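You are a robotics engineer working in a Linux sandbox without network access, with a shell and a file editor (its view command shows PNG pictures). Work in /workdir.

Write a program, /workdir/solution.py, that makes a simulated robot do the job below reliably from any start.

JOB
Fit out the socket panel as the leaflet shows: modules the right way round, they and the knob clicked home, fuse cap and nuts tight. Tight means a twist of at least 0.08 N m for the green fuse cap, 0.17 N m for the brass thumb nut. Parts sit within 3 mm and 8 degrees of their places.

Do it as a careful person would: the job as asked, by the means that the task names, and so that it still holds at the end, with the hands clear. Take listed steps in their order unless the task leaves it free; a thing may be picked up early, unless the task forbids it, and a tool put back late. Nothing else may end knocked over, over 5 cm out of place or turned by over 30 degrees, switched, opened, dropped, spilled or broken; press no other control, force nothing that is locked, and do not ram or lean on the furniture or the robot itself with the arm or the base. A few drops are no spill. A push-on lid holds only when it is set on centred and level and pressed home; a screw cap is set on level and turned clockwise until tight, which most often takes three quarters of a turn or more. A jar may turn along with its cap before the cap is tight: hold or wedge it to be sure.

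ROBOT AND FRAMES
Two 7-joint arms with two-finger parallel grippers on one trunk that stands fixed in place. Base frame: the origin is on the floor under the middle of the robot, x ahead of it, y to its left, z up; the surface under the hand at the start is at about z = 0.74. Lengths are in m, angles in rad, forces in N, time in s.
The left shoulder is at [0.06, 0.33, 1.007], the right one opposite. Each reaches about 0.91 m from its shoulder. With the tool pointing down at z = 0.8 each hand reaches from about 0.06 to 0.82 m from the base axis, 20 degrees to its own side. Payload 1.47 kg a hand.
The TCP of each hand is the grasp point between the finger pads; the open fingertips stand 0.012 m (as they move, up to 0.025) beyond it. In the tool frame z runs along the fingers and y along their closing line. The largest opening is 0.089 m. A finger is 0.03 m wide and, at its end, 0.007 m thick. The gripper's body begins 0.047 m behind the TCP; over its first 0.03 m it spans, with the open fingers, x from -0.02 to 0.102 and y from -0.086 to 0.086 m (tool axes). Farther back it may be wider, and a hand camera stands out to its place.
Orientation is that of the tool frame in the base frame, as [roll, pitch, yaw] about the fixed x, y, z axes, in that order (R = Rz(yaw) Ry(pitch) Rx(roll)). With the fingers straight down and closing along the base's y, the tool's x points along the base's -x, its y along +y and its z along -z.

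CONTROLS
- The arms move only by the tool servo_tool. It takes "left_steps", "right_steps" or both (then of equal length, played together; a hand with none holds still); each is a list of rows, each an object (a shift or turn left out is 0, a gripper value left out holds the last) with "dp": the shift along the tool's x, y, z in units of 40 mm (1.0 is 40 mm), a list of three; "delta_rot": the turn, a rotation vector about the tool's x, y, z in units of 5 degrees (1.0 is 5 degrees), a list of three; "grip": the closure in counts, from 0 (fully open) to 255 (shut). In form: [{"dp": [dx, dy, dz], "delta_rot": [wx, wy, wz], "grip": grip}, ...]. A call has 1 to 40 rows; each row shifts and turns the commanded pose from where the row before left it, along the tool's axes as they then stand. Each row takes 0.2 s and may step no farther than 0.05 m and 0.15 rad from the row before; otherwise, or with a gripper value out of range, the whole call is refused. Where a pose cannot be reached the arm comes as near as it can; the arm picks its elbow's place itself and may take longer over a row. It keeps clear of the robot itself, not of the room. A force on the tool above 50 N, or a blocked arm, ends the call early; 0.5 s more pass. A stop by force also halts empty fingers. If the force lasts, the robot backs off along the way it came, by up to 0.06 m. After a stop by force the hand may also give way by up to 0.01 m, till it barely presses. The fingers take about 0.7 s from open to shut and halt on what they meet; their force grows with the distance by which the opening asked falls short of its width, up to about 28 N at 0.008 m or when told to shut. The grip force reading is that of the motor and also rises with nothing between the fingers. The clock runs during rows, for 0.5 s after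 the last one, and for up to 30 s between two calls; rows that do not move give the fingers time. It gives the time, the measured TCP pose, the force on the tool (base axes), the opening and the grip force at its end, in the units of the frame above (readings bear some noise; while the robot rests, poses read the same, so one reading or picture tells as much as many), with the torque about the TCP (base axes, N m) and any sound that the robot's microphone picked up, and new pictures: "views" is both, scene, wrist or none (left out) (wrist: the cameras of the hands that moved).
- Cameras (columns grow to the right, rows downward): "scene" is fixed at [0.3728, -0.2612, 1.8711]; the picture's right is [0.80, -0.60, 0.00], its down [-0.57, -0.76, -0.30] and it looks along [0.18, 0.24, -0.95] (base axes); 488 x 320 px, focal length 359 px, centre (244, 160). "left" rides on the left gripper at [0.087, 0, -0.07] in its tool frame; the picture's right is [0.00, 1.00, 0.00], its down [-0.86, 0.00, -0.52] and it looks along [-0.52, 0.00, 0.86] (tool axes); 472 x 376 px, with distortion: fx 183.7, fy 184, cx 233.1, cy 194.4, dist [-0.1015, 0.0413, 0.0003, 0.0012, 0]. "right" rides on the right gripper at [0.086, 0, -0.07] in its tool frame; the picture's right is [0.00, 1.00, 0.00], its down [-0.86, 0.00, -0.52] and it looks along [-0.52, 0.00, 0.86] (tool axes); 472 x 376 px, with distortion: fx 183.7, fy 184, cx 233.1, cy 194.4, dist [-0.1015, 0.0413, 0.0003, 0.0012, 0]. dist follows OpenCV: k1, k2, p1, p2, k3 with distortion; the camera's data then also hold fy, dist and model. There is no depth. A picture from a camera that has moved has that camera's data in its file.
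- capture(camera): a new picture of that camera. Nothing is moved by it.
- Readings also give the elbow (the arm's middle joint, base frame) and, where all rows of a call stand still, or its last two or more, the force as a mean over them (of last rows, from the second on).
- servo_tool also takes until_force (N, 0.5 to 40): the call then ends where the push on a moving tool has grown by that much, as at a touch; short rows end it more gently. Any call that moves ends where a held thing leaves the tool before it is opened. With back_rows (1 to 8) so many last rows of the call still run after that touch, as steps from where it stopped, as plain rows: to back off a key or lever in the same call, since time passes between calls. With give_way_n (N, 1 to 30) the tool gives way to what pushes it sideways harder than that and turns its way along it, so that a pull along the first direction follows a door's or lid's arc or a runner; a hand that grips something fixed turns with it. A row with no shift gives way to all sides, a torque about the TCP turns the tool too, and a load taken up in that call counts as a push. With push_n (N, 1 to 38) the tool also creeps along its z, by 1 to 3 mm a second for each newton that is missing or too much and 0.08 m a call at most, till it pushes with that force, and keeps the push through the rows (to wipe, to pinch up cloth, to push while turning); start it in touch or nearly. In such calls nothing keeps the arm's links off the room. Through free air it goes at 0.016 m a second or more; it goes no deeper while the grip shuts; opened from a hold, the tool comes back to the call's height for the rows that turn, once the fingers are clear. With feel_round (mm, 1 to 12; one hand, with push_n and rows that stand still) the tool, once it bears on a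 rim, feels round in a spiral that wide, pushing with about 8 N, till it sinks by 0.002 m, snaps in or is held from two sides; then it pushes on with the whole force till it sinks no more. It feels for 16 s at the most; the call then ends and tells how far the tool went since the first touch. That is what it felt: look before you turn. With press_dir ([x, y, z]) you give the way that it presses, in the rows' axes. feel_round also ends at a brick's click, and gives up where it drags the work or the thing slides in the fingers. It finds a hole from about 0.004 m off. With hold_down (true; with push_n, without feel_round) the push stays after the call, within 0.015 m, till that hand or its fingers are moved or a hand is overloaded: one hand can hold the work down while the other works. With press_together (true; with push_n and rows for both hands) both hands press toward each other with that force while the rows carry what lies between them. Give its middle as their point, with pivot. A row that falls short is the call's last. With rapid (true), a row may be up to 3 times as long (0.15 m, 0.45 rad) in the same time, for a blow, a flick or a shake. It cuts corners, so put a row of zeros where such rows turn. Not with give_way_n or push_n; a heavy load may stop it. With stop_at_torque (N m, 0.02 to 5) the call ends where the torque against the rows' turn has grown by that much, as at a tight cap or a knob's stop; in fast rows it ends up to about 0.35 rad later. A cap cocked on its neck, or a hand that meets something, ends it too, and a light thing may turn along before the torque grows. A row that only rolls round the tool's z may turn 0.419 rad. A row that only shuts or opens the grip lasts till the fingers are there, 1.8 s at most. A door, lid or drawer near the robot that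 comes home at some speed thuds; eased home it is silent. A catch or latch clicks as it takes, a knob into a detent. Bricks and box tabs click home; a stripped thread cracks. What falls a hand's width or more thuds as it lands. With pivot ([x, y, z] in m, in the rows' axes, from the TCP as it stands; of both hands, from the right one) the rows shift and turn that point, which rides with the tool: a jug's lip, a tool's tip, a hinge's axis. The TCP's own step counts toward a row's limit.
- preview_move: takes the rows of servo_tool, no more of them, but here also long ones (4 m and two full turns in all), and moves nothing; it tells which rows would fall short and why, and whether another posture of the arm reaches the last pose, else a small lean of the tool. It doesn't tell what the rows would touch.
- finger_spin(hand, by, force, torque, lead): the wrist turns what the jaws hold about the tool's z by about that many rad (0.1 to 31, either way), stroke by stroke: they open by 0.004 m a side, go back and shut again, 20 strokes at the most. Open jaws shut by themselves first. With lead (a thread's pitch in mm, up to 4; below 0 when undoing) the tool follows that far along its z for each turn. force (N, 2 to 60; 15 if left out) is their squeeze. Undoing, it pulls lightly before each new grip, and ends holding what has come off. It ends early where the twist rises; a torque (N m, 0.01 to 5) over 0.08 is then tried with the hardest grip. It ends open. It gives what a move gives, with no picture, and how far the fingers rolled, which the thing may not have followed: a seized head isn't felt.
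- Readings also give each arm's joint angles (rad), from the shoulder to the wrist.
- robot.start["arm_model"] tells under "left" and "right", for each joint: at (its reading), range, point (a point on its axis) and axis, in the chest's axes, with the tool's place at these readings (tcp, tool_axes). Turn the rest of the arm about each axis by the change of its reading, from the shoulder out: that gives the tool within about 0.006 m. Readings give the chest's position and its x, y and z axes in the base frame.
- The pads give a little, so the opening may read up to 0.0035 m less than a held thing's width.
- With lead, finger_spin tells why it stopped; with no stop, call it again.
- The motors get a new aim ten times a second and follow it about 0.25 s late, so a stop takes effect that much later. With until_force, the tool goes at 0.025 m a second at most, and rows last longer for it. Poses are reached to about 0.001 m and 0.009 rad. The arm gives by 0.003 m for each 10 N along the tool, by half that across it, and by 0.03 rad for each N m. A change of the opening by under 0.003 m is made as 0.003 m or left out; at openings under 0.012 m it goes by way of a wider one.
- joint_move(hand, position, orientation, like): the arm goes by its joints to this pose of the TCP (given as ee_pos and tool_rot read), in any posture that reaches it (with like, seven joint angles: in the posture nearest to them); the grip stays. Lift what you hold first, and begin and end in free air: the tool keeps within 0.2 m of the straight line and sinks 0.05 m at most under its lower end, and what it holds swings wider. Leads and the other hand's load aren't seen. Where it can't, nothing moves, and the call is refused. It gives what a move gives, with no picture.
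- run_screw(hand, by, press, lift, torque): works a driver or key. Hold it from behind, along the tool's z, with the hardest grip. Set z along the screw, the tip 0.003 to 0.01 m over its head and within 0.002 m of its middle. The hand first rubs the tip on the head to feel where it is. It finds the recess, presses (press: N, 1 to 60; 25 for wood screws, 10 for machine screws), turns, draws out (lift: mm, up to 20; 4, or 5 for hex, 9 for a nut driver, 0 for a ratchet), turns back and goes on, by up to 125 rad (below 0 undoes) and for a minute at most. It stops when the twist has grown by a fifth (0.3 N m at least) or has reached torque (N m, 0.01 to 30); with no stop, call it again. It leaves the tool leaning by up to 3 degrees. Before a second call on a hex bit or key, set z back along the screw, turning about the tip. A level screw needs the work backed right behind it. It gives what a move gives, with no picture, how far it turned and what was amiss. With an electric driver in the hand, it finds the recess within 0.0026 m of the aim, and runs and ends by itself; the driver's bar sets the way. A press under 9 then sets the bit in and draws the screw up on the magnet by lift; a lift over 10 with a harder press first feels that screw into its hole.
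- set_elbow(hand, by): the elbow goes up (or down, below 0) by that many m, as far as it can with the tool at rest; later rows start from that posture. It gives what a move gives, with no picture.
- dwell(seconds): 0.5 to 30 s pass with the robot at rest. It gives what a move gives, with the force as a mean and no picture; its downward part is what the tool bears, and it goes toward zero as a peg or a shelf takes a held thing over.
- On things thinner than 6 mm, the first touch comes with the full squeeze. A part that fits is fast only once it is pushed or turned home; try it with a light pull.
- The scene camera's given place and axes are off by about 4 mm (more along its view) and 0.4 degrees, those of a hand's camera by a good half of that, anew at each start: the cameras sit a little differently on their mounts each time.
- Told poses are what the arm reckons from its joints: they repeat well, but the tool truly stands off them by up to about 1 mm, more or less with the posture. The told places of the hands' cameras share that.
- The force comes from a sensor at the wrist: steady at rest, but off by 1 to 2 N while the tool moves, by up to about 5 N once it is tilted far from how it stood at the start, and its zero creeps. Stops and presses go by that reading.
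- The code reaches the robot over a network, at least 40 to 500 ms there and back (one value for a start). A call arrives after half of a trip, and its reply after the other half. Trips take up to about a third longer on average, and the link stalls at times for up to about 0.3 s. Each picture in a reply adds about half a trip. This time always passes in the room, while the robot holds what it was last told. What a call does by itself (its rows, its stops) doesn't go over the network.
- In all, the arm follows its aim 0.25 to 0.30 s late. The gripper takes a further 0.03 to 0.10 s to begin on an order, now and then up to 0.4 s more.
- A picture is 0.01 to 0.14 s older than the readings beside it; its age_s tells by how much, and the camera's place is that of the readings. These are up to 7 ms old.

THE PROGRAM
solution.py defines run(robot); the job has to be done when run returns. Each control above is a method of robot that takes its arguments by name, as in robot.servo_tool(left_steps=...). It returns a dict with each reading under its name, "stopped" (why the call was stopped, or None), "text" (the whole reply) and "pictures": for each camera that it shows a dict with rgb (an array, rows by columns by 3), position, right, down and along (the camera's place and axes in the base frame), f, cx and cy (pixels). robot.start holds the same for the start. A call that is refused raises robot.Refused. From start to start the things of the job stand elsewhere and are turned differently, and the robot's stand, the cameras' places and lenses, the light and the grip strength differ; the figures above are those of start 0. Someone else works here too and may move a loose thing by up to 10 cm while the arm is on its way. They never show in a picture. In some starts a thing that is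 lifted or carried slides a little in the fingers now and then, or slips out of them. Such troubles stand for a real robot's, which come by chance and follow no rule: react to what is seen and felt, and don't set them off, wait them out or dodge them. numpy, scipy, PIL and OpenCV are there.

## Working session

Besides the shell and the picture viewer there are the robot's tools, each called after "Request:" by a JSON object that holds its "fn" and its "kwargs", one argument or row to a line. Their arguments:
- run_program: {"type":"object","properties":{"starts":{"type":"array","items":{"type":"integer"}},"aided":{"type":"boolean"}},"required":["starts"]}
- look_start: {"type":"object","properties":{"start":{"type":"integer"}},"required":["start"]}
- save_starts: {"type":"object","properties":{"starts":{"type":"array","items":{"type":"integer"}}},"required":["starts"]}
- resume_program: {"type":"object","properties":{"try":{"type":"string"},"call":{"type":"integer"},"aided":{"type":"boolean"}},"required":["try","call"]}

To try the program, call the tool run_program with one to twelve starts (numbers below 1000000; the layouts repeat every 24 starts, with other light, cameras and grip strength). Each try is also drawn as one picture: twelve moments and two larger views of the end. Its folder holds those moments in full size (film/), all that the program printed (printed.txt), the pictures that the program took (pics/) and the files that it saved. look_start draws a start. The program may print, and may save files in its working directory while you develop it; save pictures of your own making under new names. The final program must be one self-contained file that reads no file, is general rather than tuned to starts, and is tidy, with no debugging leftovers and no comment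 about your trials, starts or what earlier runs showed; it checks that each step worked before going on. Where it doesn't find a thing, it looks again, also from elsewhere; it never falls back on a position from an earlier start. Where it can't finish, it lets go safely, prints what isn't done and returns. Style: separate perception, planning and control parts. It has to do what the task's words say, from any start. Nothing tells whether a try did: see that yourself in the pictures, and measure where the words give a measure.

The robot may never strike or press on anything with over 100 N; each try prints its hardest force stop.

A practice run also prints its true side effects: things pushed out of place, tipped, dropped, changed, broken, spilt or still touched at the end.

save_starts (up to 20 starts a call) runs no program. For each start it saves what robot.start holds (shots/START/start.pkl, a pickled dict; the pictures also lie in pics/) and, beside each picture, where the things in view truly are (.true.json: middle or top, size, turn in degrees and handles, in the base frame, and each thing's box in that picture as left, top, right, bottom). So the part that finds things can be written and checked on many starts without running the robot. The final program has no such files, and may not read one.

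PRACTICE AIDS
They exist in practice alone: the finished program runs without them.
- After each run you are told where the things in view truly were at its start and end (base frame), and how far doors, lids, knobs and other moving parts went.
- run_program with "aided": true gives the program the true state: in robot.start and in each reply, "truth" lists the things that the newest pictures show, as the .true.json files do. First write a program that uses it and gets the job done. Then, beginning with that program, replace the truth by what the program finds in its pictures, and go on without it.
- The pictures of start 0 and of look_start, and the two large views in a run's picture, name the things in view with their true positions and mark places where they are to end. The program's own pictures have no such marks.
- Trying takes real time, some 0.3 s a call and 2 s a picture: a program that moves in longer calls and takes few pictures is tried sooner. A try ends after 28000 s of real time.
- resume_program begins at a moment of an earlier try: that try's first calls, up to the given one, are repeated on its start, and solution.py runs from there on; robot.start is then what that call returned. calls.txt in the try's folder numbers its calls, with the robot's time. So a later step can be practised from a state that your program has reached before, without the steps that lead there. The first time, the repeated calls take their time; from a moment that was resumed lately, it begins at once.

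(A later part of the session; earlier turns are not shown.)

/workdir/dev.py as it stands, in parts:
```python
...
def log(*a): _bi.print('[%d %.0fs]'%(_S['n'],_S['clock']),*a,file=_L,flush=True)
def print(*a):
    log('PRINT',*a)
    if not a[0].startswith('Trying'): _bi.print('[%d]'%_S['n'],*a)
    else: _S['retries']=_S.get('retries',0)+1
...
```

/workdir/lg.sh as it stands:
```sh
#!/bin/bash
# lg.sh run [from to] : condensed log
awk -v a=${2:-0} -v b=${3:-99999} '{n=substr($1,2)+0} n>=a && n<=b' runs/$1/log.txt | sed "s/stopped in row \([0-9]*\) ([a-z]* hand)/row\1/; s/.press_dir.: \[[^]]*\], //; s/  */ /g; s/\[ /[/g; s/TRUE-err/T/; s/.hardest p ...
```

Request:
{"fn": "run_program", "kwargs": {
  "starts": [16,17,18,19,20,21,22,23],
  "aided": true
}}

```text
start 16: the program ran to its end; ended at 1663 s after 727 calls; force stops 0; side effects: none; picture: runs/023_start16/film.png
truly, at the start (base frame, m): white cartridge fuse middle [0.738, 0.206, 0.76], turned 80.0 degrees; narrow cover plate middle [0.695, -0.043, 0.756], turned -92.0 degrees; wide cover plate middle [0.775, -0.045, 0.756], turned -92.0 degrees; white socket module middle [0.465, -0.406, 0.756], turned -88.0 degrees; white socket module middle [0.42, -0.336, 0.756], turned -89.0 degrees; white socket module middle [0.537, -0.377, 0.756], turned -80.0 degrees; grey charger module middle [0.612, -0.45, 0.756], turned 108.0 degrees; blue timer module middle [0.677, -0.289, 0.761], turned -99.0 degrees; white switch module middle [0.397, 0.169, 0.757], turned -113.0 degrees; white switch module middle [0.521, 0.337, 0.751], turned -71.0 degrees; white switch module middle [0.487, 0.184, 0.751], turned 24.0 degrees; white switch module middle [0.525, 0.248, 0.757], turned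 -89.0 degrees; red switch module middle [0.673, 0.21, 0.757], turned -72.0 degrees; amber pilot light middle [0.874, 0.296, 0.749], turned -54.0 degrees; black timer knob middle [0.593, -0.537, 0.748], turned -110.0 degrees; green fuse cap middle [0.736, 0.301, 0.754], turned 72.0 degrees
truly, at the end (base frame, m): narrow cover plate middle [0.53, -0.079, 0.774], turned -90.0 degrees; wide cover plate middle [0.596, -0.079, 0.774], turned -90.0 degrees; white socket module middle [0.596, -0.165, 0.771], turned -89.0 degrees; white socket module middle [0.596, -0.051, 0.77], turned -90.0 degrees; white socket module middle [0.596, -0.108, 0.77], turned -90.0 degrees; grey charger module middle [0.596, -0.222, 0.77], turned -90.0 degrees; blue timer module middle [0.596, 0.006, 0.775], turned -90.0 degrees; white switch module middle [0.529, -0.222, 0.771], turned -91.0 degrees; white switch module middle [0.529, -0.051, 0.771], turned -90.0 degrees; white switch module middle [0.529, -0.165, 0.771], turned -91.0 degrees; white switch module middle [0.529, -0.108, 0.771], turned -90.0 degrees; red switch module middle [0.529, 0.063, 0.771], turned -90.0 degrees; amber pilot light middle [0.529, 0.006, 0.771], turned -45.0 degrees; black timer knob middle [0.596, 0.006, 0.795], turned -67.0 degrees; green fuse cap middle [0.596, 0.063, 0.793], turned 52.0 degrees; brass thumb nut middle [0.529, -0.27, 0.784], turned 97.0 degrees
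[725] The panel is fitted out.
done 20 calls 725 views 80 clock 1663.0 real 1530 elbow y -0.405 retries 1

start 17: the program ran to its end; ended at 1499 s after 715 calls; force stops 0; side effects: none; picture: runs/023_start17/film.png
truly, at the start (base frame, m): white cartridge fuse middle [0.782, 0.291, 0.76], turned 60.0 degrees; narrow cover plate middle [0.7, 0.02, 0.756], turned -90.0 degrees; wide cover plate middle [0.78, 0.02, 0.756], turned -90.0 degrees; white socket module middle [0.499, -0.269, 0.756], turned -75.0 degrees; white socket module middle [0.441, -0.334, 0.756], turned -86.0 degrees; white socket module middle [0.606, -0.31, 0.756], turned -86.0 degrees; grey charger module middle [0.556, -0.412, 0.756], turned 158.0 degrees; blue timer module middle [0.682, -0.311, 0.761], turned -69.0 degrees; white switch module middle [0.441, 0.205, 0.757], turned -121.0 degrees; white switch module middle [0.366, 0.379, 0.751], turned 60.0 degrees; white switch module middle [0.472, 0.324, 0.757], turned -107.0 degrees; white switch module middle [0.584, 0.314, 0.757], turned -67.0 degrees; red switch module middle [0.667, 0.303, 0.751], turned 66.0 degrees; amber pilot light middle [0.82, 0.403, 0.749], turned -169.0 degrees; black timer knob middle [0.704, -0.403, 0.748], turned -8.0 degrees; green fuse cap middle [0.76, 0.408, 0.754], turned 83.0 degrees
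truly, at the end (base frame, m): narrow cover plate middle [0.529, 0.021, 0.774], turned -90.0 degrees; wide cover plate middle [0.596, 0.02, 0.774], turned -90.0 degrees; white socket module middle [0.596, 0.048, 0.77], turned -90.0 degrees; white socket module middle [0.596, -0.009, 0.77], turned -90.0 degrees; white socket module middle [0.596, -0.066, 0.77], turned -90.0 degrees; grey charger module middle [0.596, -0.122, 0.77], turned -90.0 degrees; blue timer module middle [0.596, 0.105, 0.775], turned -90.0 degrees; white switch module middle [0.529, -0.123, 0.771], turned -90.0 degrees; white switch module middle [0.529, 0.049, 0.771], turned -90.0 degrees; white switch module middle [0.529, -0.065, 0.771], turned -90.0 degrees; white switch module middle [0.529, -0.009, 0.771], turned -90.0 degrees; red switch module middle [0.529, 0.163, 0.772], turned -90.0 degrees; amber pilot light middle [0.529, 0.105, 0.772], turned 101.0 degrees; black timer knob middle [0.596, 0.105, 0.795], turned 53.0 degrees; green fuse cap middle [0.596, 0.163, 0.793], turned 76.0 degrees; brass thumb nut middle [0.529, -0.17, 0.784], turned 94.0 degrees
[713] The panel is fitted out.
done 20 calls 713 views 83 clock 1499.2 real 1430 elbow y -0.358 retries 2

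start 18: the program ran to its end; ended at 1459 s after 673 calls; force stops 0; side effects: none; picture: runs/023_start18/film.png
truly, at the start (base frame, m): white cartridge fuse middle [0.732, 0.301, 0.76], turned 85.0 degrees; narrow cover plate middle [0.692, -0.003, 0.756], turned -89.0 degrees; wide cover plate middle [0.772, -0.001, 0.756], turned -89.0 degrees; white socket module middle [0.512, -0.262, 0.756], turned -75.0 degrees; white socket module middle [0.55, -0.332, 0.756], turned -90.0 degrees; white socket module middle [0.631, -0.276, 0.756], turned -109.0 degrees; grey charger module middle [0.584, -0.42, 0.756], turned 6.0 degrees; blue timer module middle [0.701, -0.308, 0.761], turned -72.0 degrees; white switch module middle [0.524, 0.28, 0.757], turned -114.0 degrees; white switch module middle [0.45, 0.311, 0.757], turned -84.0 degrees; white switch module middle [0.586, 0.276, 0.757], turned -109.0 degrees; white switch module middle [0.574, 0.37, 0.757], turned -104.0 degrees; red switch module middle [0.646, 0.303, 0.751], turned -36.0 degrees; amber pilot light middle [0.809, 0.3, 0.749], turned -80.0 degrees; black timer knob middle [0.728, -0.422, 0.748], turned -100.0 degrees; green fuse cap middle [0.655, 0.46, 0.754], turned 7.0 degrees
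truly, at the end (base frame, m): narrow cover plate middle [0.529, 0.02, 0.774], turned -90.0 degrees; wide cover plate middle [0.596, 0.02, 0.774], turned -90.0 degrees; white socket module middle [0.596, 0.048, 0.77], turned -90.0 degrees; white socket module middle [0.596, -0.066, 0.77], turned -90.0 degrees; white socket module middle [0.596, -0.009, 0.77], turned -90.0 degrees; grey charger module middle [0.596, -0.123, 0.77], turned -90.0 degrees; blue timer module middle [0.596, 0.105, 0.775], turned -90.0 degrees; white switch module middle [0.529, -0.122, 0.771], turned -90.0 degrees; white switch module middle [0.529, -0.065, 0.771], turned -90.0 degrees; white switch module middle [0.529, -0.008, 0.771], turned -90.0 degrees; white switch module middle [0.529, 0.049, 0.771], turned -90.0 degrees; red switch module middle [0.529, 0.163, 0.771], turned -90.0 degrees; amber pilot light middle [0.529, 0.106, 0.771], turned -45.0 degrees; black timer knob middle [0.596, 0.105, 0.795], turned -36.0 degrees; green fuse cap middle [0.596, 0.162, 0.793], turned -136.0 degrees; brass thumb nut middle [0.529, -0.17, 0.784], turned 87.0 degrees
[672] The panel is fitted out.
done 20 calls 672 views 72 clock 1459.0 real 1360 elbow y -0.3652 retries None

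start 19: the program ran to its end; ended at 56 s after 30 calls; force stops 0; side effects: none; picture: runs/023_start19/film.png
truly, at the start (base frame, m): narrow cover plate middle [0.721, 0.039, 0.756], turned -90.0 degrees; wide cover plate middle [0.801, 0.039, 0.756], turned -90.0 degrees; white socket module middle [0.445, -0.224, 0.756], turned -97.0 degrees; white socket module middle [0.437, -0.345, 0.756], turned -113.0 degrees; white socket module middle [0.564, -0.274, 0.756], turned -56.0 degrees; grey charger module middle [0.52, -0.445, 0.756], turned 39.0 degrees; blue timer module middle [0.675, -0.227, 0.761], turned -43.0 degrees; white switch module middle [0.514, 0.322, 0.757], turned -76.0 degrees; white switch module middle [0.425, 0.317, 0.751], turned 0.0 degrees; white switch module middle [0.573, 0.306, 0.757], turned -113.0 degrees; white switch module middle [0.569, 0.402, 0.757], turned -115.0 degrees; red switch module middle [0.711, 0.291, 0.757], turned -74.0 degrees; amber pilot light middle [0.641, 0.291, 0.749], turned -147.0 degrees; black timer knob middle [0.682, -0.302, 0.748], turned -136.0 degrees; green fuse cap middle [0.713, 0.36, 0.754], turned 90.0 degrees; brass thumb nut middle [0.782, -0.214, 0.746], turned 104.0 degrees
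truly, at the end (base frame, m): narrow cover plate middle [0.721, 0.039, 0.756], turned -90.0 degrees; wide cover plate middle [0.801, 0.039, 0.756], turned -90.0 degrees; white socket module middle [0.445, -0.224, 0.756], turned -97.0 degrees; white socket module middle [0.437, -0.345, 0.756], turned -113.0 degrees; white socket module middle [0.564, -0.274, 0.756], turned -56.0 degrees; grey charger module middle [0.52, -0.445, 0.756], turned 39.0 degrees; blue timer module middle [0.675, -0.227, 0.761], turned -43.0 degrees; white switch module middle [0.514, 0.322, 0.757], turned -76.0 degrees; white switch module middle [0.425, 0.317, 0.751], turned 0.0 degrees; white switch module middle [0.573, 0.306, 0.757], turned -113.0 degrees; white switch module middle [0.569, 0.402, 0.757], turned -115.0 degrees; red switch module middle [0.711, 0.291, 0.757], turned -74.0 degrees; amber pilot light middle [0.641, 0.291, 0.749], turned -147.0 degrees; black timer knob middle [0.682, -0.302, 0.748], turned -136.0 degrees; green fuse cap middle [0.713, 0.36, 0.754], turned 90.0 degrees; brass thumb nut middle [0.782, -0.214, 0.746], turned 104.0 degrees
[30] 2180, in g
    r=f(*a,**k)
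  File "solution.py", line 1778, in survey
    self.bench.find_parts(PARTS, views, self.bench.panel.p, 1.5)
    ~~~~~~~~~~~~~~~~~~~~~^^^^^^^^^^^^^^^^^^^^^^^^^^^^^^^^^^^^^^^
  File "solution.py", line 1072, in find_parts
    found.append(find_plate(kind, views, (TABLE_Z + RACK.high[2], TABLE_Z), others))
                 ~~~~~~~~~~^^^^^^^^^^^^^^^^^^^^^^^^^^^^^^^^^^^^^^^^^^^^^^^^^^^^^^^^
  File "solution.py", line 886, in find_plate
    found += [Part(kind, pose, plate_match(kind, pose, near) - 0.08, True, perched=True)
                               ~~~~~~~~~~~^^^^^^^^^^^^^^^^^^
  File "solution.py", line 865, in plate_match
    colour = blend(rails, views, lambda view, pixels: likeness_at(kind, view, pixels)).mean()
             ^^^^^^^^^^^^^^^^^^^^^^^^^^^^^^^^^^^^^^^^^^^^^^^^^^^^^^^^^^^^^^^^^^^^^^^^^^^^^^
AttributeError: 'float' object has no attribute 'mean'

done 0 calls 30 views 12 clock 55.8 real 105 elbow y -0.342 retries None

start 20: the program ran to its end; ended at 1791 s after 974 calls; force stops 1, the hardest at 50 N; side effects: panel nut2 on the floor; picture: runs/023_start20/film.png
truly, at the start (base frame, m): narrow cover plate middle [0.7, 0.07, 0.756], turned -90.0 degrees; wide cover plate middle [0.78, 0.07, 0.756], turned -90.0 degrees; white socket module middle [0.426, -0.103, 0.756], turned -90.0 degrees; white socket module middle [0.566, -0.343, 0.756], turned -111.0 degrees; white socket module middle [0.559, -0.207, 0.756], turned -65.0 degrees; grey charger module middle [0.46, -0.276, 0.756], turned -73.0 degrees; blue timer module middle [0.673, -0.271, 0.761], turned -94.0 degrees; white switch module middle [0.422, 0.275, 0.757], turned -112.0 degrees; white switch module middle [0.52, 0.359, 0.751], turned -24.0 degrees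; white switch module middle [0.589, 0.343, 0.757], turned -76.0 degrees; white switch module middle [0.714, 0.332, 0.757], turned -64.0 degrees; red switch module middle [0.655, 0.316, 0.751], turned 78.0 degrees; amber pilot light middle [0.649, 0.477, 0.749], turned 14.0 degrees; black timer knob middle [0.682, -0.393, 0.748], turned 20.0 degrees; green fuse cap middle [0.826, 0.439, 0.754], turned -73.0 degrees; brass thumb nut middle [0.781, -0.177, 0.746], turned -52.0 degrees
truly, at the end (base frame, m): narrow cover plate middle [0.529, 0.07, 0.774], turned -90.0 degrees; wide cover plate middle [0.597, 0.07, 0.774], turned -90.0 degrees; white socket module middle [0.596, 0.098, 0.77], turned -90.0 degrees; white socket module middle [0.596, -0.016, 0.77], turned -89.0 degrees; white socket module middle [0.596, 0.041, 0.77], turned -90.0 degrees; grey charger module middle [0.596, -0.073, 0.77], turned -90.0 degrees; blue timer module middle [0.596, 0.156, 0.775], turned -90.0 degrees; white switch module middle [0.529, -0.072, 0.771], turned -90.0 degrees; white switch module middle [0.529, -0.016, 0.771], turned -90.0 degrees; white switch module middle [0.529, 0.042, 0.771], turned -90.0 degrees; white switch module middle [0.529, 0.099, 0.771], turned -89.0 degrees; red switch module middle [0.529, 0.213, 0.771], turned -89.0 degrees; amber pilot light middle [0.53, 0.155, 0.772], turned -52.0 degrees; black timer knob middle [0.596, 0.156, 0.795], turned 96.0 degrees; green fuse cap middle [0.596, 0.213, 0.793], turned -51.0 degrees; brass thumb nut middle [0.596, -0.12, 0.784], turned 62.0 degrees
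[969] SKIP the thumb nut was not found
[971] Not fitted: thumb nut.
done 19 calls 971 views 194 clock 1790.5 real 1586 elbow y -0.3598 retries 5

start 21: the program ran to its end; ended at 1436 s after 717 calls; force stops 0; side effects: none; picture: runs/023_start21/film.png
truly, at the start (base frame, m): white cartridge fuse middle [0.659, 0.378, 0.76], turned 113.0 degrees; narrow cover plate middle [0.69, 0.013, 0.756], turned -88.0 degrees; wide cover plate middle [0.77, 0.016, 0.756], turned -88.0 degrees; white socket module middle [0.462, -0.259, 0.756], turned -111.0 degrees; white socket module middle [0.415, -0.405, 0.756], turned 1.0 degrees; white socket module middle [0.555, -0.27, 0.756], turned -65.0 degrees; grey charger module middle [0.534, -0.475, 0.756], turned 86.0 degrees; blue timer module middle [0.673, -0.28, 0.761], turned 97.0 degrees; white switch module middle [0.431, 0.217, 0.757], turned -57.0 degrees; white switch module middle [0.522, 0.383, 0.757], turned -101.0 degrees; white switch module middle [0.494, 0.279, 0.757], turned -92.0 degrees; white switch module middle [0.553, 0.33, 0.757], turned -110.0 degrees; red switch module middle [0.656, 0.308, 0.757], turned -87.0 degrees; amber pilot light middle [0.711, 0.274, 0.749], turned -62.0 degrees; black timer knob middle [0.539, -0.423, 0.748], turned 171.0 degrees; green fuse cap middle [0.789, 0.472, 0.754], turned 157.0 degrees
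truly, at the end (base frame, m): narrow cover plate middle [0.528, 0.021, 0.774], turned -90.0 degrees; wide cover plate middle [0.596, 0.02, 0.774], turned -90.0 degrees; white socket module middle [0.596, 0.049, 0.77], turned -90.0 degrees; white socket module middle [0.596, -0.065, 0.77], turned -90.0 degrees; white socket module middle [0.596, -0.008, 0.77], turned -90.0 degrees; grey charger module middle [0.596, -0.122, 0.77], turned -90.0 degrees; blue timer module middle [0.596, 0.106, 0.775], turned -90.0 degrees; white switch module middle [0.529, -0.122, 0.771], turned -91.0 degrees; white switch module middle [0.529, 0.049, 0.771], turned -90.0 degrees; white switch module middle [0.529, -0.065, 0.771], turned -90.0 degrees; white switch module middle [0.529, -0.008, 0.771], turned -90.0 degrees; red switch module middle [0.529, 0.163, 0.771], turned -90.0 degrees; amber pilot light middle [0.529, 0.106, 0.771], turned 91.0 degrees; black timer knob middle [0.596, 0.106, 0.795], turned -123.0 degrees; green fuse cap middle [0.596, 0.163, 0.793], turned 135.0 degrees; brass thumb nut middle [0.529, -0.17, 0.784], turned -29.0 degrees
[717] The panel is fitted out.
done 20 calls 717 views 103 clock 1435.9 real 1390 elbow y -0.3769 retries 5

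start 22: the program ran to its end; ended at 1314 s after 721 calls; force stops 0; side effects: none; picture: runs/023_start22/film.png
truly, at the start (base frame, m): narrow cover plate middle [0.69, 0.058, 0.756], turned -86.0 degrees; wide cover plate middle [0.77, 0.064, 0.756], turned -86.0 degrees; white socket module middle [0.405, -0.166, 0.756], turned -87.0 degrees; white socket module middle [0.624, -0.294, 0.756], turned -91.0 degrees; white socket module middle [0.496, -0.246, 0.756], turned -71.0 degrees; grey charger module middle [0.604, -0.355, 0.756], turned 10.0 degrees; blue timer module middle [0.674, -0.218, 0.761], turned -102.0 degrees; white switch module middle [0.457, 0.255, 0.757], turned -106.0 degrees; white switch module middle [0.392, 0.374, 0.757], turned -56.0 degrees; white switch module middle [0.508, 0.35, 0.751], turned -167.0 degrees; white switch module middle [0.502, 0.434, 0.757], turned -74.0 degrees; red switch module middle [0.659, 0.336, 0.751], turned 114.0 degrees; amber pilot light middle [0.398, 0.107, 0.749], turned -75.0 degrees; black timer knob middle [0.582, -0.234, 0.748], turned 172.0 degrees; green fuse cap middle [0.718, 0.468, 0.754], turned 88.0 degrees; brass thumb nut middle [0.731, -0.227, 0.746], turned 64.0 degrees
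truly, at the end (base frame, m): narrow cover plate middle [0.529, 0.071, 0.774], turned -90.0 degrees; wide cover plate middle [0.596, 0.07, 0.774], turned -90.0 degrees; white socket module middle [0.596, 0.098, 0.77], turned -90.0 degrees; white socket module middle [0.596, -0.016, 0.77], turned -90.0 degrees; white socket module middle [0.596, 0.041, 0.77], turned -90.0 degrees; grey charger module middle [0.596, -0.073, 0.77], turned -90.0 degrees; blue timer module middle [0.596, 0.155, 0.775], turned -90.0 degrees; white switch module middle [0.529, -0.072, 0.771], turned -90.0 degrees; white switch module middle [0.529, 0.042, 0.771], turned -90.0 degrees; white switch module middle [0.529, -0.016, 0.771], turned -90.0 degrees; white switch module middle [0.529, 0.099, 0.771], turned -89.0 degrees; red switch module middle [0.529, 0.213, 0.771], turned -89.0 degrees; amber pilot light middle [0.529, 0.156, 0.771], turned 105.0 degrees; black timer knob middle [0.595, 0.155, 0.795], turned -127.0 degrees; green fuse cap middle [0.596, 0.212, 0.793], turned 102.0 degrees; brass thumb nut middle [0.529, -0.12, 0.784], turned 59.0 degrees
[719] The panel is fitted out.
done 20 calls 719 views 83 clock 1313.9 real 1268 elbow y -0.34 retries 1

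start 23: the program ran to its end; ended at 1334 s after 635 calls; force stops 0; side effects: none; picture: runs/023_start23/film.png
truly, at the start (base frame, m): white cartridge fuse middle [0.648, 0.285, 0.76], turned 77.0 degrees; narrow cover plate middle [0.694, -0.071, 0.756], turned -87.0 degrees; wide cover plate middle [0.774, -0.066, 0.756], turned -87.0 degrees; white socket module middle [0.423, -0.334, 0.756], turned -111.0 degrees; white socket module middle [0.453, -0.412, 0.756], turned 81.0 degrees; white socket module middle [0.532, -0.355, 0.756], turned -116.0 degrees; grey charger module middle [0.609, -0.455, 0.756], turned -87.0 degrees; blue timer module middle [0.68, -0.359, 0.761], turned -16.0 degrees; white switch module middle [0.42, 0.158, 0.757], turned -115.0 degrees; white switch module middle [0.37, 0.235, 0.751], turned 36.0 degrees; white switch module middle [0.507, 0.235, 0.757], turned -69.0 degrees; white switch module middle [0.622, 0.194, 0.757], turned -80.0 degrees; red switch module middle [0.673, 0.169, 0.757], turned -77.0 degrees; amber pilot light middle [0.737, 0.224, 0.749], turned -168.0 degrees; black timer knob middle [0.751, -0.415, 0.748], turned 78.0 degrees; green fuse cap middle [0.754, 0.29, 0.754], turned -141.0 degrees
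truly, at the end (base frame, m): narrow cover plate middle [0.529, -0.079, 0.774], turned -90.0 degrees; wide cover plate middle [0.596, -0.079, 0.774], turned -90.0 degrees; white socket module middle [0.596, -0.051, 0.77], turned -91.0 degrees; white socket module middle [0.596, -0.165, 0.77], turned -89.0 degrees; white socket module middle [0.596, -0.108, 0.77], turned -90.0 degrees; grey charger module middle [0.596, -0.222, 0.77], turned -90.0 degrees; blue timer module middle [0.596, 0.006, 0.775], turned -90.0 degrees; white switch module middle [0.529, -0.222, 0.771], turned -90.0 degrees; white switch module middle [0.529, -0.165, 0.771], turned -90.0 degrees; white switch module middle [0.529, -0.108, 0.771], turned -90.0 degrees; white switch module middle [0.529, -0.051, 0.771], turned -90.0 degrees; red switch module middle [0.529, 0.063, 0.771], turned -90.0 degrees; amber pilot light middle [0.529, 0.006, 0.77], turned 75.0 degrees; black timer knob middle [0.596, 0.006, 0.795], turned 106.0 degrees; green fuse cap middle [0.596, 0.063, 0.793], turned -165.0 degrees; brass thumb nut middle [0.529, 0.11, 0.784], turned 125.0 degrees
[634] The panel is fitted out.
done 20 calls 634 views 66 clock 1333.8 real 1245 elbow y -0.3789 retries None
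```

```bash
cd /workdir; grep -h "PRINT" runs/023_start*/log.txt | cut -c1-150; grep -n "=====" runs/023_start20/log.txt | tail -5 | cut -c1-100
```

```text
[303 647s] PRINT Trying again: the left arm was stopped (left hand): the held thing left the tool.
[725 1663s] PRINT The panel is fitted out.
[124 231s] PRINT Trying again: the left arm was stopped in row 2 (left hand): the held thing left the tool.
[452 853s] PRINT Trying again: the left arm was stopped in row 3 (left hand): the held thing left the tool.
[713 1499s] PRINT The panel is fitted out.
[672 1459s] PRINT The panel is fitted out.
[30 56s] PRINT 2180, in g
[162 293s] PRINT Trying again: the left arm was stopped (left hand): the held thing left the tool.
[200 348s] PRINT Trying again: the white switch lies another way round.
[289 498s] PRINT Trying again: the left arm was stopped (left hand): the held thing left the tool.
[512 881s] PRINT Trying again: the left arm was stopped (left hand): the held thing left the tool.
[686 1245s] PRINT Trying again: the left arm was stopped (left hand): the held thing left the tool.
[969 1786s] PRINT SKIP the thumb nut was not found
[971 1790s] PRINT Not fitted: thumb nut.
[96 191s] PRINT Trying again: there is no clear way for the left arm.
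[97 193s] PRINT Trying again: there is no clear way for the left arm.
[189 348s] PRINT Trying again: the white switch is not where it was.
[218 394s] PRINT Trying again: the left arm was stopped (left hand): the held thing left the tool.
[273 478s] PRINT Trying again: the white switch is not where it was.
[717 1436s] PRINT The panel is fitted out.
[195 313s] PRINT Trying again: the right arm was stopped in row 1 (right hand): the held thing left the tool.
[719 1314s] PRINT The panel is fitted out.
[634 1334s] PRINT The panel is fitted out.
794:[503 870s] ===== the wide plate at 0 mm in the wide row real 796
876:[557 951s] ===== the thumb nut at -190 mm in the narrow row real 872
946:[602 1072s] ===== the thumb nut at -190 mm in the wide row real 985
1035:[661 1209s] ===== the thumb nut at 190 mm in the narrow row real 1122
1293:[825 1533s] ===== the thumb nut at 190 mm in the wide row real 1401
```

```bash
cd /workdir && grep -v "servo\|joint\|TRIM\|STROKE" runs/023_start20/log.txt | awk '/===== the thumb/{f=1} f' | grep -v " view " | cut -c1-210 | head -70
```

```text
[557 951s] ===== the thumb nut at -190 mm in the narrow row real 872
[557 951s] PLAN right (725.8 -171.2 768.3 tw16 ln0) w25/39  -> (529.1 -119.9 806.3 tw15 ln-0) SEATS 0.05
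[561 958s] AGAIN True 0.67/0.95 d[0.4 0.1 0. ] r[0.0, 0.0, 0.0] 
[569 967s] HELD 0.48 tool d [-0.1  0.  -0. ] r [-0. -0. -0.] 
[569 967s] PANEL [-0.1 -0.1  0. ] 0.02
[571 971s] OFFERED d[-0.3 -0.2  4.7] r[-0.06, 0.1, 0.01]
[602 1072s] ===== the thumb nut at -190 mm in the wide row real 985
[602 1072s] PLAN right (777.3 -175.2 769.0 tw-30 ln10) w25/39  -> (400.1 -2.5 769.0 tw45 ln10) relay 1.13
[605 1076s] AGAIN True 0.64/0.74 d[-0.1  0.5  0. ] r[0.0, 0.0, 0.0] TRUE-err [-0.6  0.5  0.5] yaw -52.0 tilt 0 foot 0.74
[613 1086s] HELD 0.52 tool d [ 0.5 -0.1  0. ] r [-0. -0. -0.] TRUE-err [ 0.2 -0.6  0.4] yaw 23.0 tilt 0 foot 0.769
[617 1093s] PLAN right (403.0 0.8 768.3 tw45 ln-0) w25/39  -> (596.1 -119.9 806.3 tw90 ln0) SEATS 0.03
[620 1095s] AGAIN True 0.66/0.97 d[-0.1 -0.2  0. ] r[0.0, 0.0, 0.0] TRUE-err [-0.1 -0.4  0.5] yaw 23.0 tilt 0 foot 0.74
[628 1105s] HELD 0.51 tool d [ 0.  -0.1 -0. ] r [-0. -0.  0.] TRUE-err [-0.3 -0.  -0.2] yaw 68.0 tilt 0 foot 0.806
[628 1105s] PANEL [-0.1 -0.2  0. ] -0.04
[630 1109s] OFFERED d[-0.  -0.1  4.9] r[0.11, -0.02, 0.24]
[661 1209s] ===== the thumb nut at 190 mm in the narrow row real 1122
[661 1209s] PLAN right (775.8 -263.3 769.0 tw0 ln10) w25/39  -> (400.1 -2.5 769.0 tw45 ln10) relay 1.07
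[664 1213s] AGAIN True 0.67/0.69 d[-0.1  0.4  0. ] r[0.0, 0.0, 0.0] 
[672 1224s] HELD 0.51 tool d [-0.1 -0.  -0. ] r [-0. -0. -0.] 
[676 1230s] PLAN left (403.5 0.4 768.3 tw-45 ln-0) w25/39  -> (529.2 260.1 806.3 tw-15 ln-0) SEATS 0.01
[680 1236s] AGAIN True 0.63/0.90 d[ 0.3  0.2 -0. ] r[0.0, 0.0, 0.0] 
[685 1243s] POSTURE-DIFF [  8.  10.   0. 126.  -0.  44.  -6.]
[686 1245s] PRINT Trying again: the left arm was stopped (left hand): the held thing left the tool.
[690 1250s] POSTURE-DIFF [  -9.   -0.   -0.  138.   59.   55. -125.]
[694 1259s] PERCHES [('0.40', array([ 603., -148.,  769.])), ('0.34', array([528., -97., 798.])), ('0.32', array([ 611., -187.,  746.])), ('0.31', array([ 535., -174.,  747.]))]
[702 1275s] PERCHED 0.03 [ 607.2 -148.3  766.8] tilt 147 
[709 1289s] PERCHED 0.20 [ 527.9 -110.9  793.7] tilt 155 
[717 1303s] PERCHED 0.01 [ 615.5 -174.4  744.5] tilt 34 
[743 1345s] PERCHES [('0.19', array([ 527., -144.,  752.])), ('0.17', array([ 583., -156.,  755.])), ('0.17', array([528., 156., 785.])), ('0.15', array([ 533., -106.,  803.]))]
[751 1358s] PERCHED 0.02 [ 518.9 -136.3  749.1] tilt 68 
[757 1370s] PERCHED 0.02 [ 593.2 -153.   748.5] tilt 145 
[764 1386s] PERCHED 0.24 [530.5 152.  778.9] tilt 120 TRUE-err [ 0.5 -3.   6.9] yaw -52.0 tilt 3 foot 0.755
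[764 1386s] SEARCHED thumb nut  [('0.51', '', array([ 822.5, -326. ,  746.5]), '')]
[764 1386s] PLAN right (819.1 -326.1 770.4 tw1 ln20) w25/39  -> (399.2 0.0 770.4 tw-0 ln20) relay 1.13
[768 1394s] AGAIN True 0.71/0.37 d[0.2 0.1 0. ] r[0.0, 0.0, 0.0] 
[776 1405s] HELD 0.56 tool d [0.4 0.  0. ] r [ 0. -0.  0.] 
[780 1412s] PLAN left (403.5 -0.1 768.3 tw-45 ln-0) w25/39  -> (529.2 260.1 806.3 tw15 ln0) SEATS 0.01
[784 1418s] AGAIN True 0.65/0.90 d[ 0.3  0.1 -0. ] r[0.0, 0.0, 0.0] 
[792 1430s] HELD 0.48 tool d [ 0.6 -0.  -0. ] r [ 0. -0.  0.] 
[792 1430s] PANEL [ 0.4  0.2 -0. ] 0.22
[794 1434s] OFFERED d[-0.1 -0.3  5.1] r[0.03, 0.25, 0.08]
[825 1533s] ===== the thumb nut at 190 mm in the wide row real 1401
[852 1570s] PERCHES [('0.25', array([ 600., -102.,  798.])), ('0.22', array([ 525., -146.,  752.])), ('0.18', array([ 533., -107.,  803.])), ('0.17', array([537., 247., 797.]))]
[858 1583s] PERCHED 0.23 [ 593.3 -110.7  792.4] tilt 83 TRUE-err [-2.7  9.3  8.4] yaw 62.0 tilt 0 foot 0.778
[865 1596s] PERCHED 0.02 [ 520.3 -135.6  752.8] tilt 113 
[874 1615s] PERCHED 0.31 [ 529.  -119.1  792.8] tilt 133 
[874 1615s] SEARCHED thumb nut  []
[900 1655s] PERCHES [('0.33', array([ 601., -108.,  797.])), ('0.23', array([ 523., -147.,  752.])), ('0.21', array([ 539., -108.,  797.])), ('0.17', array([ 585., -153.,  746.]))]
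[906 1668s] PERCHED 0.58 [ 595.7 -119.8  785.1] tilt 175 TRUE-err [-0.3  0.2  1.1] yaw 62.0 tilt 0 foot 0.778
[913 1684s] PERCHED 0.02 [ 521.1 -138.8  739.2] tilt 93 
[920 1699s] PERCHED 0.46 [ 528.8 -119.1  789.7] tilt 41 
[920 1699s] SEARCHED thumb nut  []
[946 1739s] PERCHES [('0.33', array([ 601., -108.,  798.])), ('0.21', array([ 525., -145.,  752.])), ('0.19', array([ 539., -108.,  798.])), ('0.18', array([535., 249., 803.]))]
[954 1758s] PERCHED 0.37 [ 594.5 -118.4  789. ] tilt 143 TRUE-err [-1.5  1.6  5. ] yaw 62.0 tilt 0 foot 0.778
[962 1771s] PERCHED 0.02 [ 535.4 -139.9  746.6] tilt 93 
[969 1786s] PERCHED 0.49 [ 530.1 -119.6  789.4] tilt 171 
[969 1786s] SEARCHED thumb nut  []
[969 1786s] PRINT SKIP the thumb nut was not found
[971 1790s] PRINT Not fitted: thumb nut.
```

```bash
cd /workdir && ALL=1 Q=1 ./lg.sh 023_start20 676 695 | cut -c1-220; ls runs/023_start20 | grep -v "^v\|^state" ; sed -n '684,690p' runs/023_start20/calls.txt | cut -c1-300
```

```text
676 r 3 p [400. -2.4 814. ] F [0.4 0. -0.1] w36.7 q [42 10 2 137 -1 23 0] 
676 PLAN left (403.5 0.4 768.3 tw-45 ln-0) w25/39 -> (529.2 260.1 806.3 tw-15 ln-0) SEATS 0.01
677 joint r 0 p [329.5 -330.2 999.9] F [0.4 0. 0. ] w36.7 q [0 -42 0 147 0 75 0] 
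677 TRIM d[-0.5 -0.2 -0.1] r[0.09, -0.11, 0.11] -> d[-0.5 -0.2 -0.1] r[0.09, -0.11, 0.11]
678 l 1 p [330. 329.8 1000.3] F [0.3 0.1 0.6] w38.7 q [0 -42 0 147 0 75 0] 
679 joint l 0 p [403.7 0.5 813.2] F [0.5 0.2 0.7] w38.7 q [42 15 1 126 0 39 -1] 
679 TRIM d[0.2 0.1 -0.1] r[-0.06, 0.23, 0.2] -> d[0.2 0.1 -0.1] r[-0.06, 0.23, 0.2]
680 view 93 left
680 AGAIN True 0.63/0.90 d[0.3 0.2 -0. ] r[0.0, 0.0, 0.0] 
681 l 2 p [403.7 0. 783.5] F [0.3 0.1 0.6] w38.7 q [42 19 1 127 -1 35 -1] 
681 TRIM d[-0. -0.6 0.1] r[-0.06, 0.23, 0.2] -> d[-0. -0.6 0.1] r[-0.06, 0.23, 0.2]
682 l 4 {uf: 5} p [403.4 0.2 768.1] F [0.2 0. 0.5] w38.7 q [42 21 2 127 -1 32 -1] 
683 l 1 p [403.4 0.3 768.1] F [0.3 0.1 0.7] w24.9 q [42 21 2 127 -1 32 -1] 
684 l 2 p [403.4 0.2 798.6] F [0.7 0.4 0.2] w24.9 q [42 17 2 127 -1 37 -1] 
685 l 2 p [403.5 0.2 823.3] F [0.2 0.1 -0.2] w24.9 q [42 13 2 126 0 41 -1] 
685 POSTURE-DIFF [8. 10. 0. 126. -0. 44. -6.]
686 joint l 0 p [516.1 195.6 840.9] F [2.3 5.4 0.3] w0.0 q [17 11 0 125 0 43 -5] [stopped (left hand): the held thing left the tool]
686 PRINT Trying again: the left arm was stopped (left hand): the held thing left the tool.
687 l 2 p [512.9 184.3 870.5] F [0.3 0.3 0.5] w0.0 q [18 8 0 124 0 48 -5] [heard: thud]
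688 l 1 p [512.6 184.2 870.4] F [0.4 0.1 0.4] w88.9 q [18 8 0 124 0 48 -5] 
689 joint l 0 p [483.8 166.1 906.5] F [0.6 0.7 0.5] w88.9 q [25 -6 4 140 -43 38 92] 
689 TRIM d[-0.1 -0.1 -0.2] r[-0.06, -0.06, -0.02] -> d[-0.1 -0.1 -0.2] r[-0.06, -0.06, -0.02]
690 view 94 left
690 POSTURE-DIFF [-9. -0. -0. 138. 59. 55. -125.]
691 joint l 0 p [492.4 258. 892.7] F [0.6 -0.2 0.4] w88.9 q [14 0 -23 138 59 55 -125] 
691 TRIM d[0. 0.3 0.6] r[-0.22, 0.01, -0.06] -> d[0. 0.3 0.6] r[-0.22, 0.01, -0.06]
692 view 95 left
693 joint l 0 p [473.9 147.1 901.6] F [0.4 0.2 0.7] w88.9 q [30 1 -6 127 0 52 -111] 
693 TRIM d[-0.2 0.6 0.1] r[0.11, 0.02, 0.01] -> d[-0.2 0.6 0.1] r[0.11, 0.02, 0.01]
694 view 96 left
694 PERCHES [(0.40, array([603., -148., 769.])), (0.34, array([528., -97., 798.])), (0.32, array([611., -187., 746.])), (0.31, array([535., -174., 747.]))]
695 joint l 0 p [329.5 330.5 999.9] F [0.2 0.1 0.3] w88.9 q [0 -42 0 147 0 75 0] 
695 TRIM d[-0.5 0.5 -0.1] r[0.03, -0.17, 0.11] -> d[-0.5 0.5 -0.1] r[0.03, -0.17, 0.11]
calls.txt
film
film.png
log.txt
pics
printed.txt
solution.py
684 1242.2 s servo_tool
685 1243.4 s servo_tool
686 1244.9 s joint_move
687 1246.0 s servo_tool
688 1247.6 s servo_tool
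689 1250.5 s joint_move
690 1250.6 s capture
```

View /workdir/runs/023_start20/film.png

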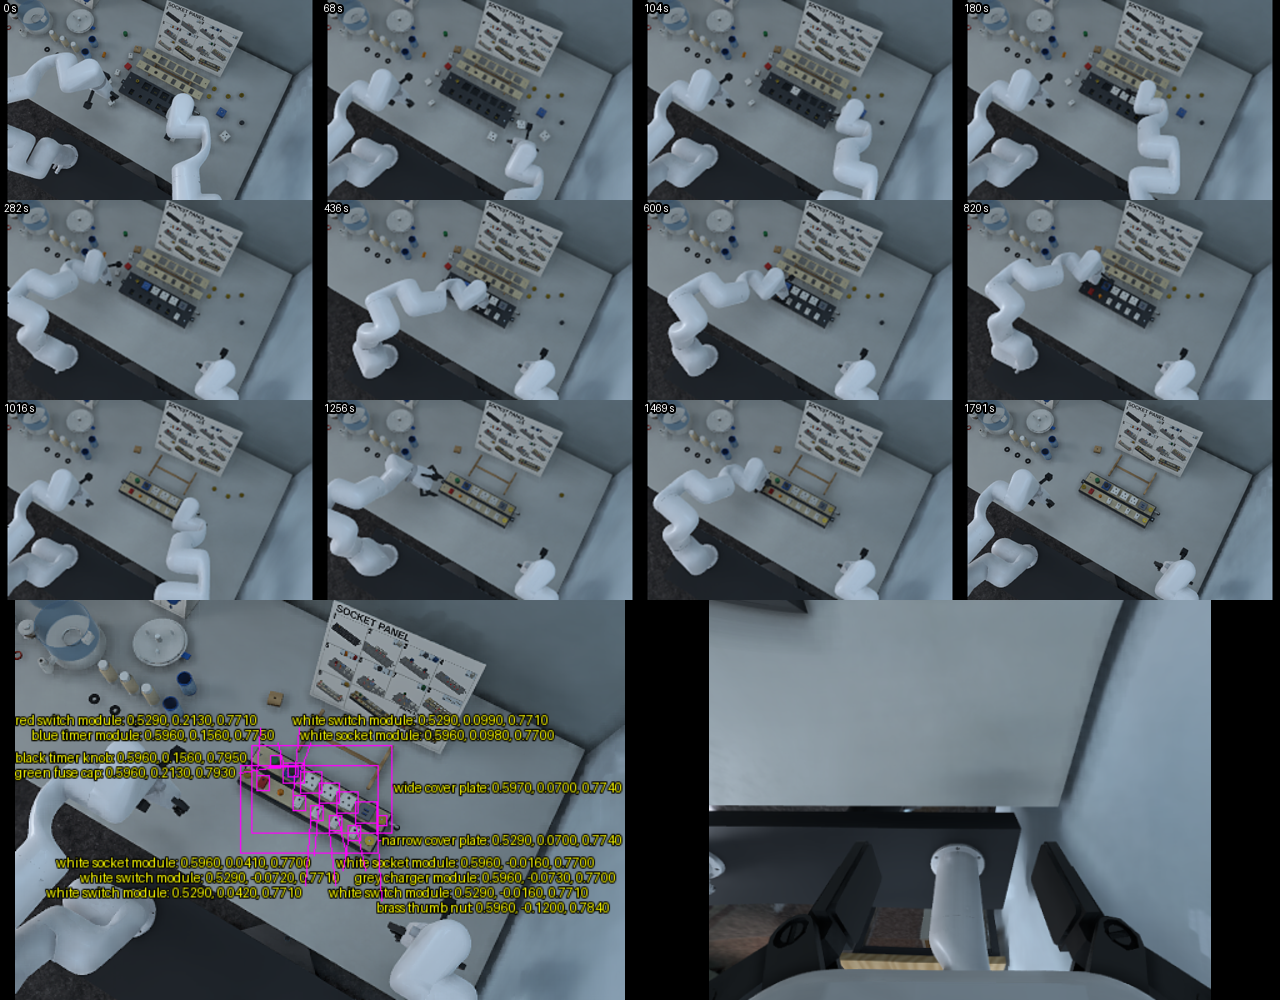

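```bash
cd /workdir && cat > t12.py <<'EOF'
import re,glob,numpy as np
rows=[]
for run in sorted(glob.glob('runs/023_*')):
    T={int(l.split()[0]):float(l.split()[1]) for l in open(run+'/calls.txt') if l[0].isdigit() or l.strip()[0].isdigit()}
    last={}
    for l in open(run+'/log.txt'):
        m=re.match(r'\[(\d+) .*?(servo|joint) (.) \d+ .*p \[(.*?)\] F .* q \[(.*?)\]',l)
        if m:
            n=int(m.group(1));p=np.array(m.group(4).split(),float);q=np.array(m.group(5).split(),float)
            if m.group(2)=='joint' and m.group(3) in last and 'stopped' not in l and n-1 in T and n in T: rows.append((np.linalg.norm(p-last[m.group(3)][0]),np.abs(q-last[m.group(3)][1]).max(),T[n]-T[n-1]))
            last[m.group(3)]=p,q
R=np.array(rows)
for lo,hi in ((0,20),(20,50),(50,100),(100,150),(150,200),(200,300),(300,400),(400,600)):
    k=(R[:,0]>=lo)&(R[:,0]<hi)&(R[:,1]<45)
    if k.any(): print(lo,hi,k.sum(),np.percentile(R[k,2],[0,20,50]).round(1),np.median(R[k,1]))
EOF
python t12.py; for r in $(cd runs; ls -d 017_* 023_*); do awk -v r=$r '/=====/{seat=$5" "$6} /left the tool/&&!/PRINT/{s=$0;sub(/ F .*/,"",s);sub(/.*\]  */,"",x);w=1;split(s,a,"p "); at=a[2]; kind=($0~/joint/)?"J":"S"} /SEARCHED/&&w{w=0;t=$0;sub(/.*SEARCHED/,"",t);gsub(/array|TRUE-err[^y]*|  +/,"",t);print r,seat,kind,at,substr(t,length(t)>95?length(t)-95:1)}' runs/$r/log.txt; done
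```

```text
0 20 28 [0.8 1.2 1.4] 16.0
20 50 4 [1.3 1.4 1.5] 21.0
50 100 13 [1.2 1.4 1.6] 29.0
100 150 25 [1.3 1.6 2.4] 31.0
150 200 54 [1.3 1.6 1.8] 30.0
200 300 59 [1.3 1.5 1.8] 29.0
300 400 16 [1.4 1.6 1.8] 34.0
400 600 1 [1.7 1.7 1.7] 39.0
017_start11 pilot light S [348.3 -21.9 796.5]  pilot light [('0.58', ([344.4, -24.6, 749. ]))]
017_start11 wide plate S [697.3  23.5 807.5]  wide plate [('0.75', ([695.4,24.3, 756. ]))]
017_start11 thumb nut S [ 778.6 -228.2  802.7]  886.8, -361.2,746.5])), ('0.50', ([ 834.5, -256.1,746.5])), ('0.39', ([ 774.4, -213.7,752.4]))]
017_start12 charger at J [ 611.9 -182.4  861.7]  charger [('0.32', ([ 623.4, -247.4,756. ]))]
017_start12 wide plate J [635.9  23.2 863.7]  wide plate [('0.51', ([659.1,25.1, 756. ]))]
017_start12 thumb nut J [ 653.5 -136.4  849.8]  thumb nut [('0.63', ([ 697. , -190. ,746.5]))]
017_start12 thumb nut J [ 697.4 -190.1  822. ]  thumb nut [('0.45', ([ 697.4, -191.1,746.5]))]
017_start13 red switch J [446.8  64.9 849.6]  red switch [('0.57', ([403.5,33.3, 755.5]))]
017_start6 red switch J [429.4  51.4 846.3]  red switch [('0.61', ([417.5,41.4, 755.5]))]
017_start6 thumb nut J [591.1 -91.2 842.6]  thumb nut [('0.65', ([ 907.1, -207.7,746.5])), ('0.51', ([ 647. , -137.1,746.5]))]
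017_start6 thumb nut S [373.6   0.4 798.7]  thumb nut [('0.61', ([373.6,-0.6, 746.5]))]
017_start8 white switch J [398.    0.7 826.4] ', ([459.2, 454.8, 751. ])), ('0.55', ([523.1, 374.1, 755.5])), ('0.60', ([359.5,-4. , 751. ]))]
017_start8 white switch J [326.7 -61.2 837.6] ', ([459.2, 454.8, 751. ])), ('0.55', ([523.1, 374.1, 755.5])), ('0.53', ([311.8,54.7, 751. ]))]
017_start8 thumb nut S [403.2   0.  823.6]  thumb nut [('0.64', ([370.5, -44.7, 746.5]))]
023_start16 pilot light J [857.5 277.9 837.8]  pilot light[('0.60', '', ([835.6, 327.5, 749. ]), 'yaw -138.0 tilt 90 foot 0.738')]
023_start17 white switch S [441.6 205.2 814.3] -107.0 tilt 0 foot 0.74'), ('0.54', '', ([442.1, 205.3, 755.5]), 'yaw -121.0 tilt 0 foot 0.74')]
023_start17 wide plate S [597.4  23.7 857.3]  wide plate[('0.58', 'P', ([597. ,19.8, 774.7]), 'yaw -90.0 tilt 0 foot 0.77')]
023_start20 white switch J [492.8 291.6 860.5] 64.0 tilt 0 foot 0.74'), ('0.44', '', ([483.5, 321.8, 756. ]), 'yaw -53.0 tilt 175 foot 0.738')]
023_start20 pilot light J [644.4 402.3 851.9]  pilot light[('0.54', '', ([580.1, 373.3, 749. ]), 'yaw -172.0 tilt 90 foot 0.736')]
023_start20 wide plate J [779.2  69.6 824.3]  wide plate[('0.73', '', ([777.6,66.9, 756. ]), 'yaw -90.0 tilt 0 foot 0.752')]
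023_start20 thumb nut J [516.1 195.6 840.9]  thumb nut[('0.51', '', ([ 822.5, -326. ,746.5]), '')]
023_start21 white switch J [525.  193.6 857.5]  -101.0 tilt 0 foot 0.74'), ('0.52', '', ([521.7, 322.2, 751. ]), 'yaw 58.0 tilt 90 foot 0.74')]
023_start22 white switch S [341.8 -37.7 818.5]  -56.0 tilt 0 foot 0.74'), ('0.59', '', ([377.7, -47.7, 751. ]), 'yaw 148.0 tilt 90 foot 0.74')]
```

```bash
cd /workdir && ./lg.sh 023_start21 86 100 | cut -c1-200; ./lg.sh 023_start21 175 300 | grep -v "^[0-9]* [lr] \|joint" | cut -c1-260
```

```text
87 view 24 right
89 view 25 right
91 view 26 right
93 view 27 right
93 SEARCHED socket [(0.38, , array([542.1, 607.4, 761. ]), )]
96 view 28 left
96 AGAIN False 0.20/0.24 d[0. 0. 0.] r[0.0, 0.0, 0.0] 
96 PRINT Trying again: there is no clear way for the left arm.
97 PRINT Trying again: there is no clear way for the left arm.
176 ===== the white switch at -142 mm in the narrow row real 313
176 PLAN left (430.6 216.5 784.1 tw-57 ln-0) w32/46 -> (528.9 -122.1 798.1 tw-90 ln-0) SEATS 0.06
180 view 47 left
180 AGAIN False 0.07/0.20 d[0. 0. 0.] r[0.0, 0.0, 0.0] 
183 view 48 left
185 view 49 left
189 view 50 right
189 SEARCHED white switch [(0.49, , array([493.1, 278.9, 755.5]), T [-0.9 -0.1 0.5] yaw -92.0 tilt 0 foot 0.74), (0.48, , array([552.3, 330.6, 755.5]), TRUE-err [-0.7 0.6 0.5] yaw -110.0 tilt 0 foot 0.74), (0.46, , array([521.5, 383.6, 755.5]), TRUE-err [-0.5 
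189 PRINT Trying again: the white switch is not where it was.
190 PLAN left (431.2 133.5 784.1 tw-58 ln-0) w32/46 -> (528.9 -122.1 798.1 tw-90 ln-0) SEATS 0.04
194 view 51 left
194 AGAIN True 0.50/0.42 d[0. 0.4 0. ] r[0.0, -0.0, -0.29] T [-0.8 0.9 0.5] yaw -58.0 tilt 0 foot 0.74
202 view 52 left
202 HELD 0.52 tool d [-0. -0. -0.] r [-0. 0. 0.] T [-0.3 1.1 0.2] yaw -90.0 tilt 0 foot 0.786
202 PANEL [-0.6 0. -0. ] -0.17
204 OFFERED d[0.3 0.3 14.9] r[0.17, -0.02, 0.17]
209 ===== the white switch at -86 mm in the narrow row real 358
209 PLAN left (493.1 278.9 784.3 tw-2 ln0) w22/36 -> (528.8 -65.1 798.3 tw0 ln-0) SEATS 0.03
212 view 53 left
212 AGAIN True 0.52/0.30 d[-0.9 0.6 0. ] r[0.0, -0.0, -1.14] T [-1.8 0.6 0.5] yaw -92.0 tilt 0 foot 0.74
217 POSTURE-DIFF [40. 35. -0. 89. 0. 56. 40.]
218 PRINT Trying again: the left arm was stopped (left hand): the held thing left the tool.
222 view 54 left
222 POSTURE-DIFF [-12. 3. 0. 134. 58. 57. -126.]
224 view 55 left
226 view 56 left
226 SEARCHED white switch [(0.48, , array([552.3, 330.6, 755.5]), T [-8.7 -9.4 0.5] yaw -144.0 tilt 0 foot 0.74), (0.46, , array([521.5, 383.6, 755.5]), TRUE-err [-0.5 0.6 0.4] yaw -101.0 tilt 0 foot 0.74), (0.52, , array([521.7, 322.2, 751. ]), TRUE-err [-0.4
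228 view 57 left
228 AGAIN True 0.55/0.87 d[-0. 0. -0.] r[0.0, -0.0, 0.82] T [-0.2 -0.5 -0. ] yaw 58.0 tilt 90 foot 0.74
228 ORIENT True [-0.6 -0.8 -0. ] [0.8 -0.6 -0. ]
228 PLAN left (514.5 311.8 770.0 tw235 ln-18) w32/46 -> (347.1 18.4 768.2 tw255 ln72) relay 1.61
231 view 58 left
231 AGAIN True 0.62/0.58 d[0.2 -0.1 0. ] r[0.0, -0.0, -0.36] T [-0.1 -0.4 0. ] yaw 58.0 tilt 90 foot 0.74
239 view 59 left
239 HELD 0.46 tool d [-0.5 0. -0. ] r [-0. -0. 0.] T [0.3 -0.1 -0.6] yaw -105.0 tilt 0 foot 0.77
243 PLAN right (342.5 -0.0 784.1 tw75 ln-0) w32/46 -> (528.8 -65.1 798.1 tw90 ln-0) SEATS 0.02
247 view 60 right
247 AGAIN True 0.51/0.35 d[-0.8 -0.8 -0. ] r[-0.0, 0.0, -1.14] T [-0.3 -0.8 0.4] yaw -105.0 tilt 0 foot 0.74
255 view 61 right
255 HELD 0.53 tool d [-0.2 0.1 0. ] r [0. 0. -0.] T [0.4 -1.5 -0.1] yaw -90.0 tilt 0 foot 0.786
255 PANEL [-0.2 -0.5 -0. ] 0.03
257 OFFERED d[0.8 -0.3 14.9] r[0.0, -0.26, -0.0]
262 ===== the white switch at -28 mm in the narrow row real 431
262 PLAN left (552.3 330.6 784.3 tw-20 ln-0) w22/36 -> (528.7 -8.1 798.3 tw0 ln-0) SEATS 0.02
266 view 62 left
266 AGAIN False 0.29/0.18 d[0. 0. 0.] r[0.0, 0.0, 0.0] T [-8.7 -9.4 0.5] yaw -144.0 tilt 0 foot 0.74
269 view 63 left
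271 view 64 left
273 view 65 left
273 SEARCHED white switch [(0.46, , array([521.5, 383.6, 755.5]), T [-0.5 0.6 0.4] yaw -101.0 tilt 0 foot 0.74), (0.49, , array([560.2, 340.4, 755.5]), TRUE-err [-0.8 0.4 0.5] yaw -144.0 tilt 0 foot 0.74)]
273 PRINT Trying again: the white switch is not where it was.
274 PLAN left (560.2 340.4 784.3 tw-55 ln0) w22/36 -> (528.7 -8.1 798.3 tw0 ln-0) SEATS 0.03
277 view 66 left
277 AGAIN True 0.60/0.70 d[0.1 0.3 0. ] r[-0.0, -0.0, 0.85] T [-0.7 0.7 0.5] yaw -144.0 tilt 0 foot 0.74
285 view 67 left
285 HELD 0.51 tool d [0.2 -0.4 0. ] r [0. -0. -0.] T [-0.3 0.1 -0.3] yaw -90.0 tilt 0 foot 0.786
285 PANEL [0. 0.5 0. ] -0.03
287 OFFERED d[0. -0.3 10.2] r[0.03, -0.06, -0.18]
291 ===== the white switch at 28 mm in the narrow row real 469
291 PLAN left (521.5 383.6 784.3 tw-11 ln-0) w22/36 -> (528.6 48.9 798.3 tw0 ln0) SEATS 0.02
294 view 68 left
294 AGAIN True 0.47/0.46 d[-0.1 0.4 0. ] r[-0.0, -0.0, -1.06] T [-0.6 1.1 0.4] yaw -101.0 tilt 0 foot 0.74
```

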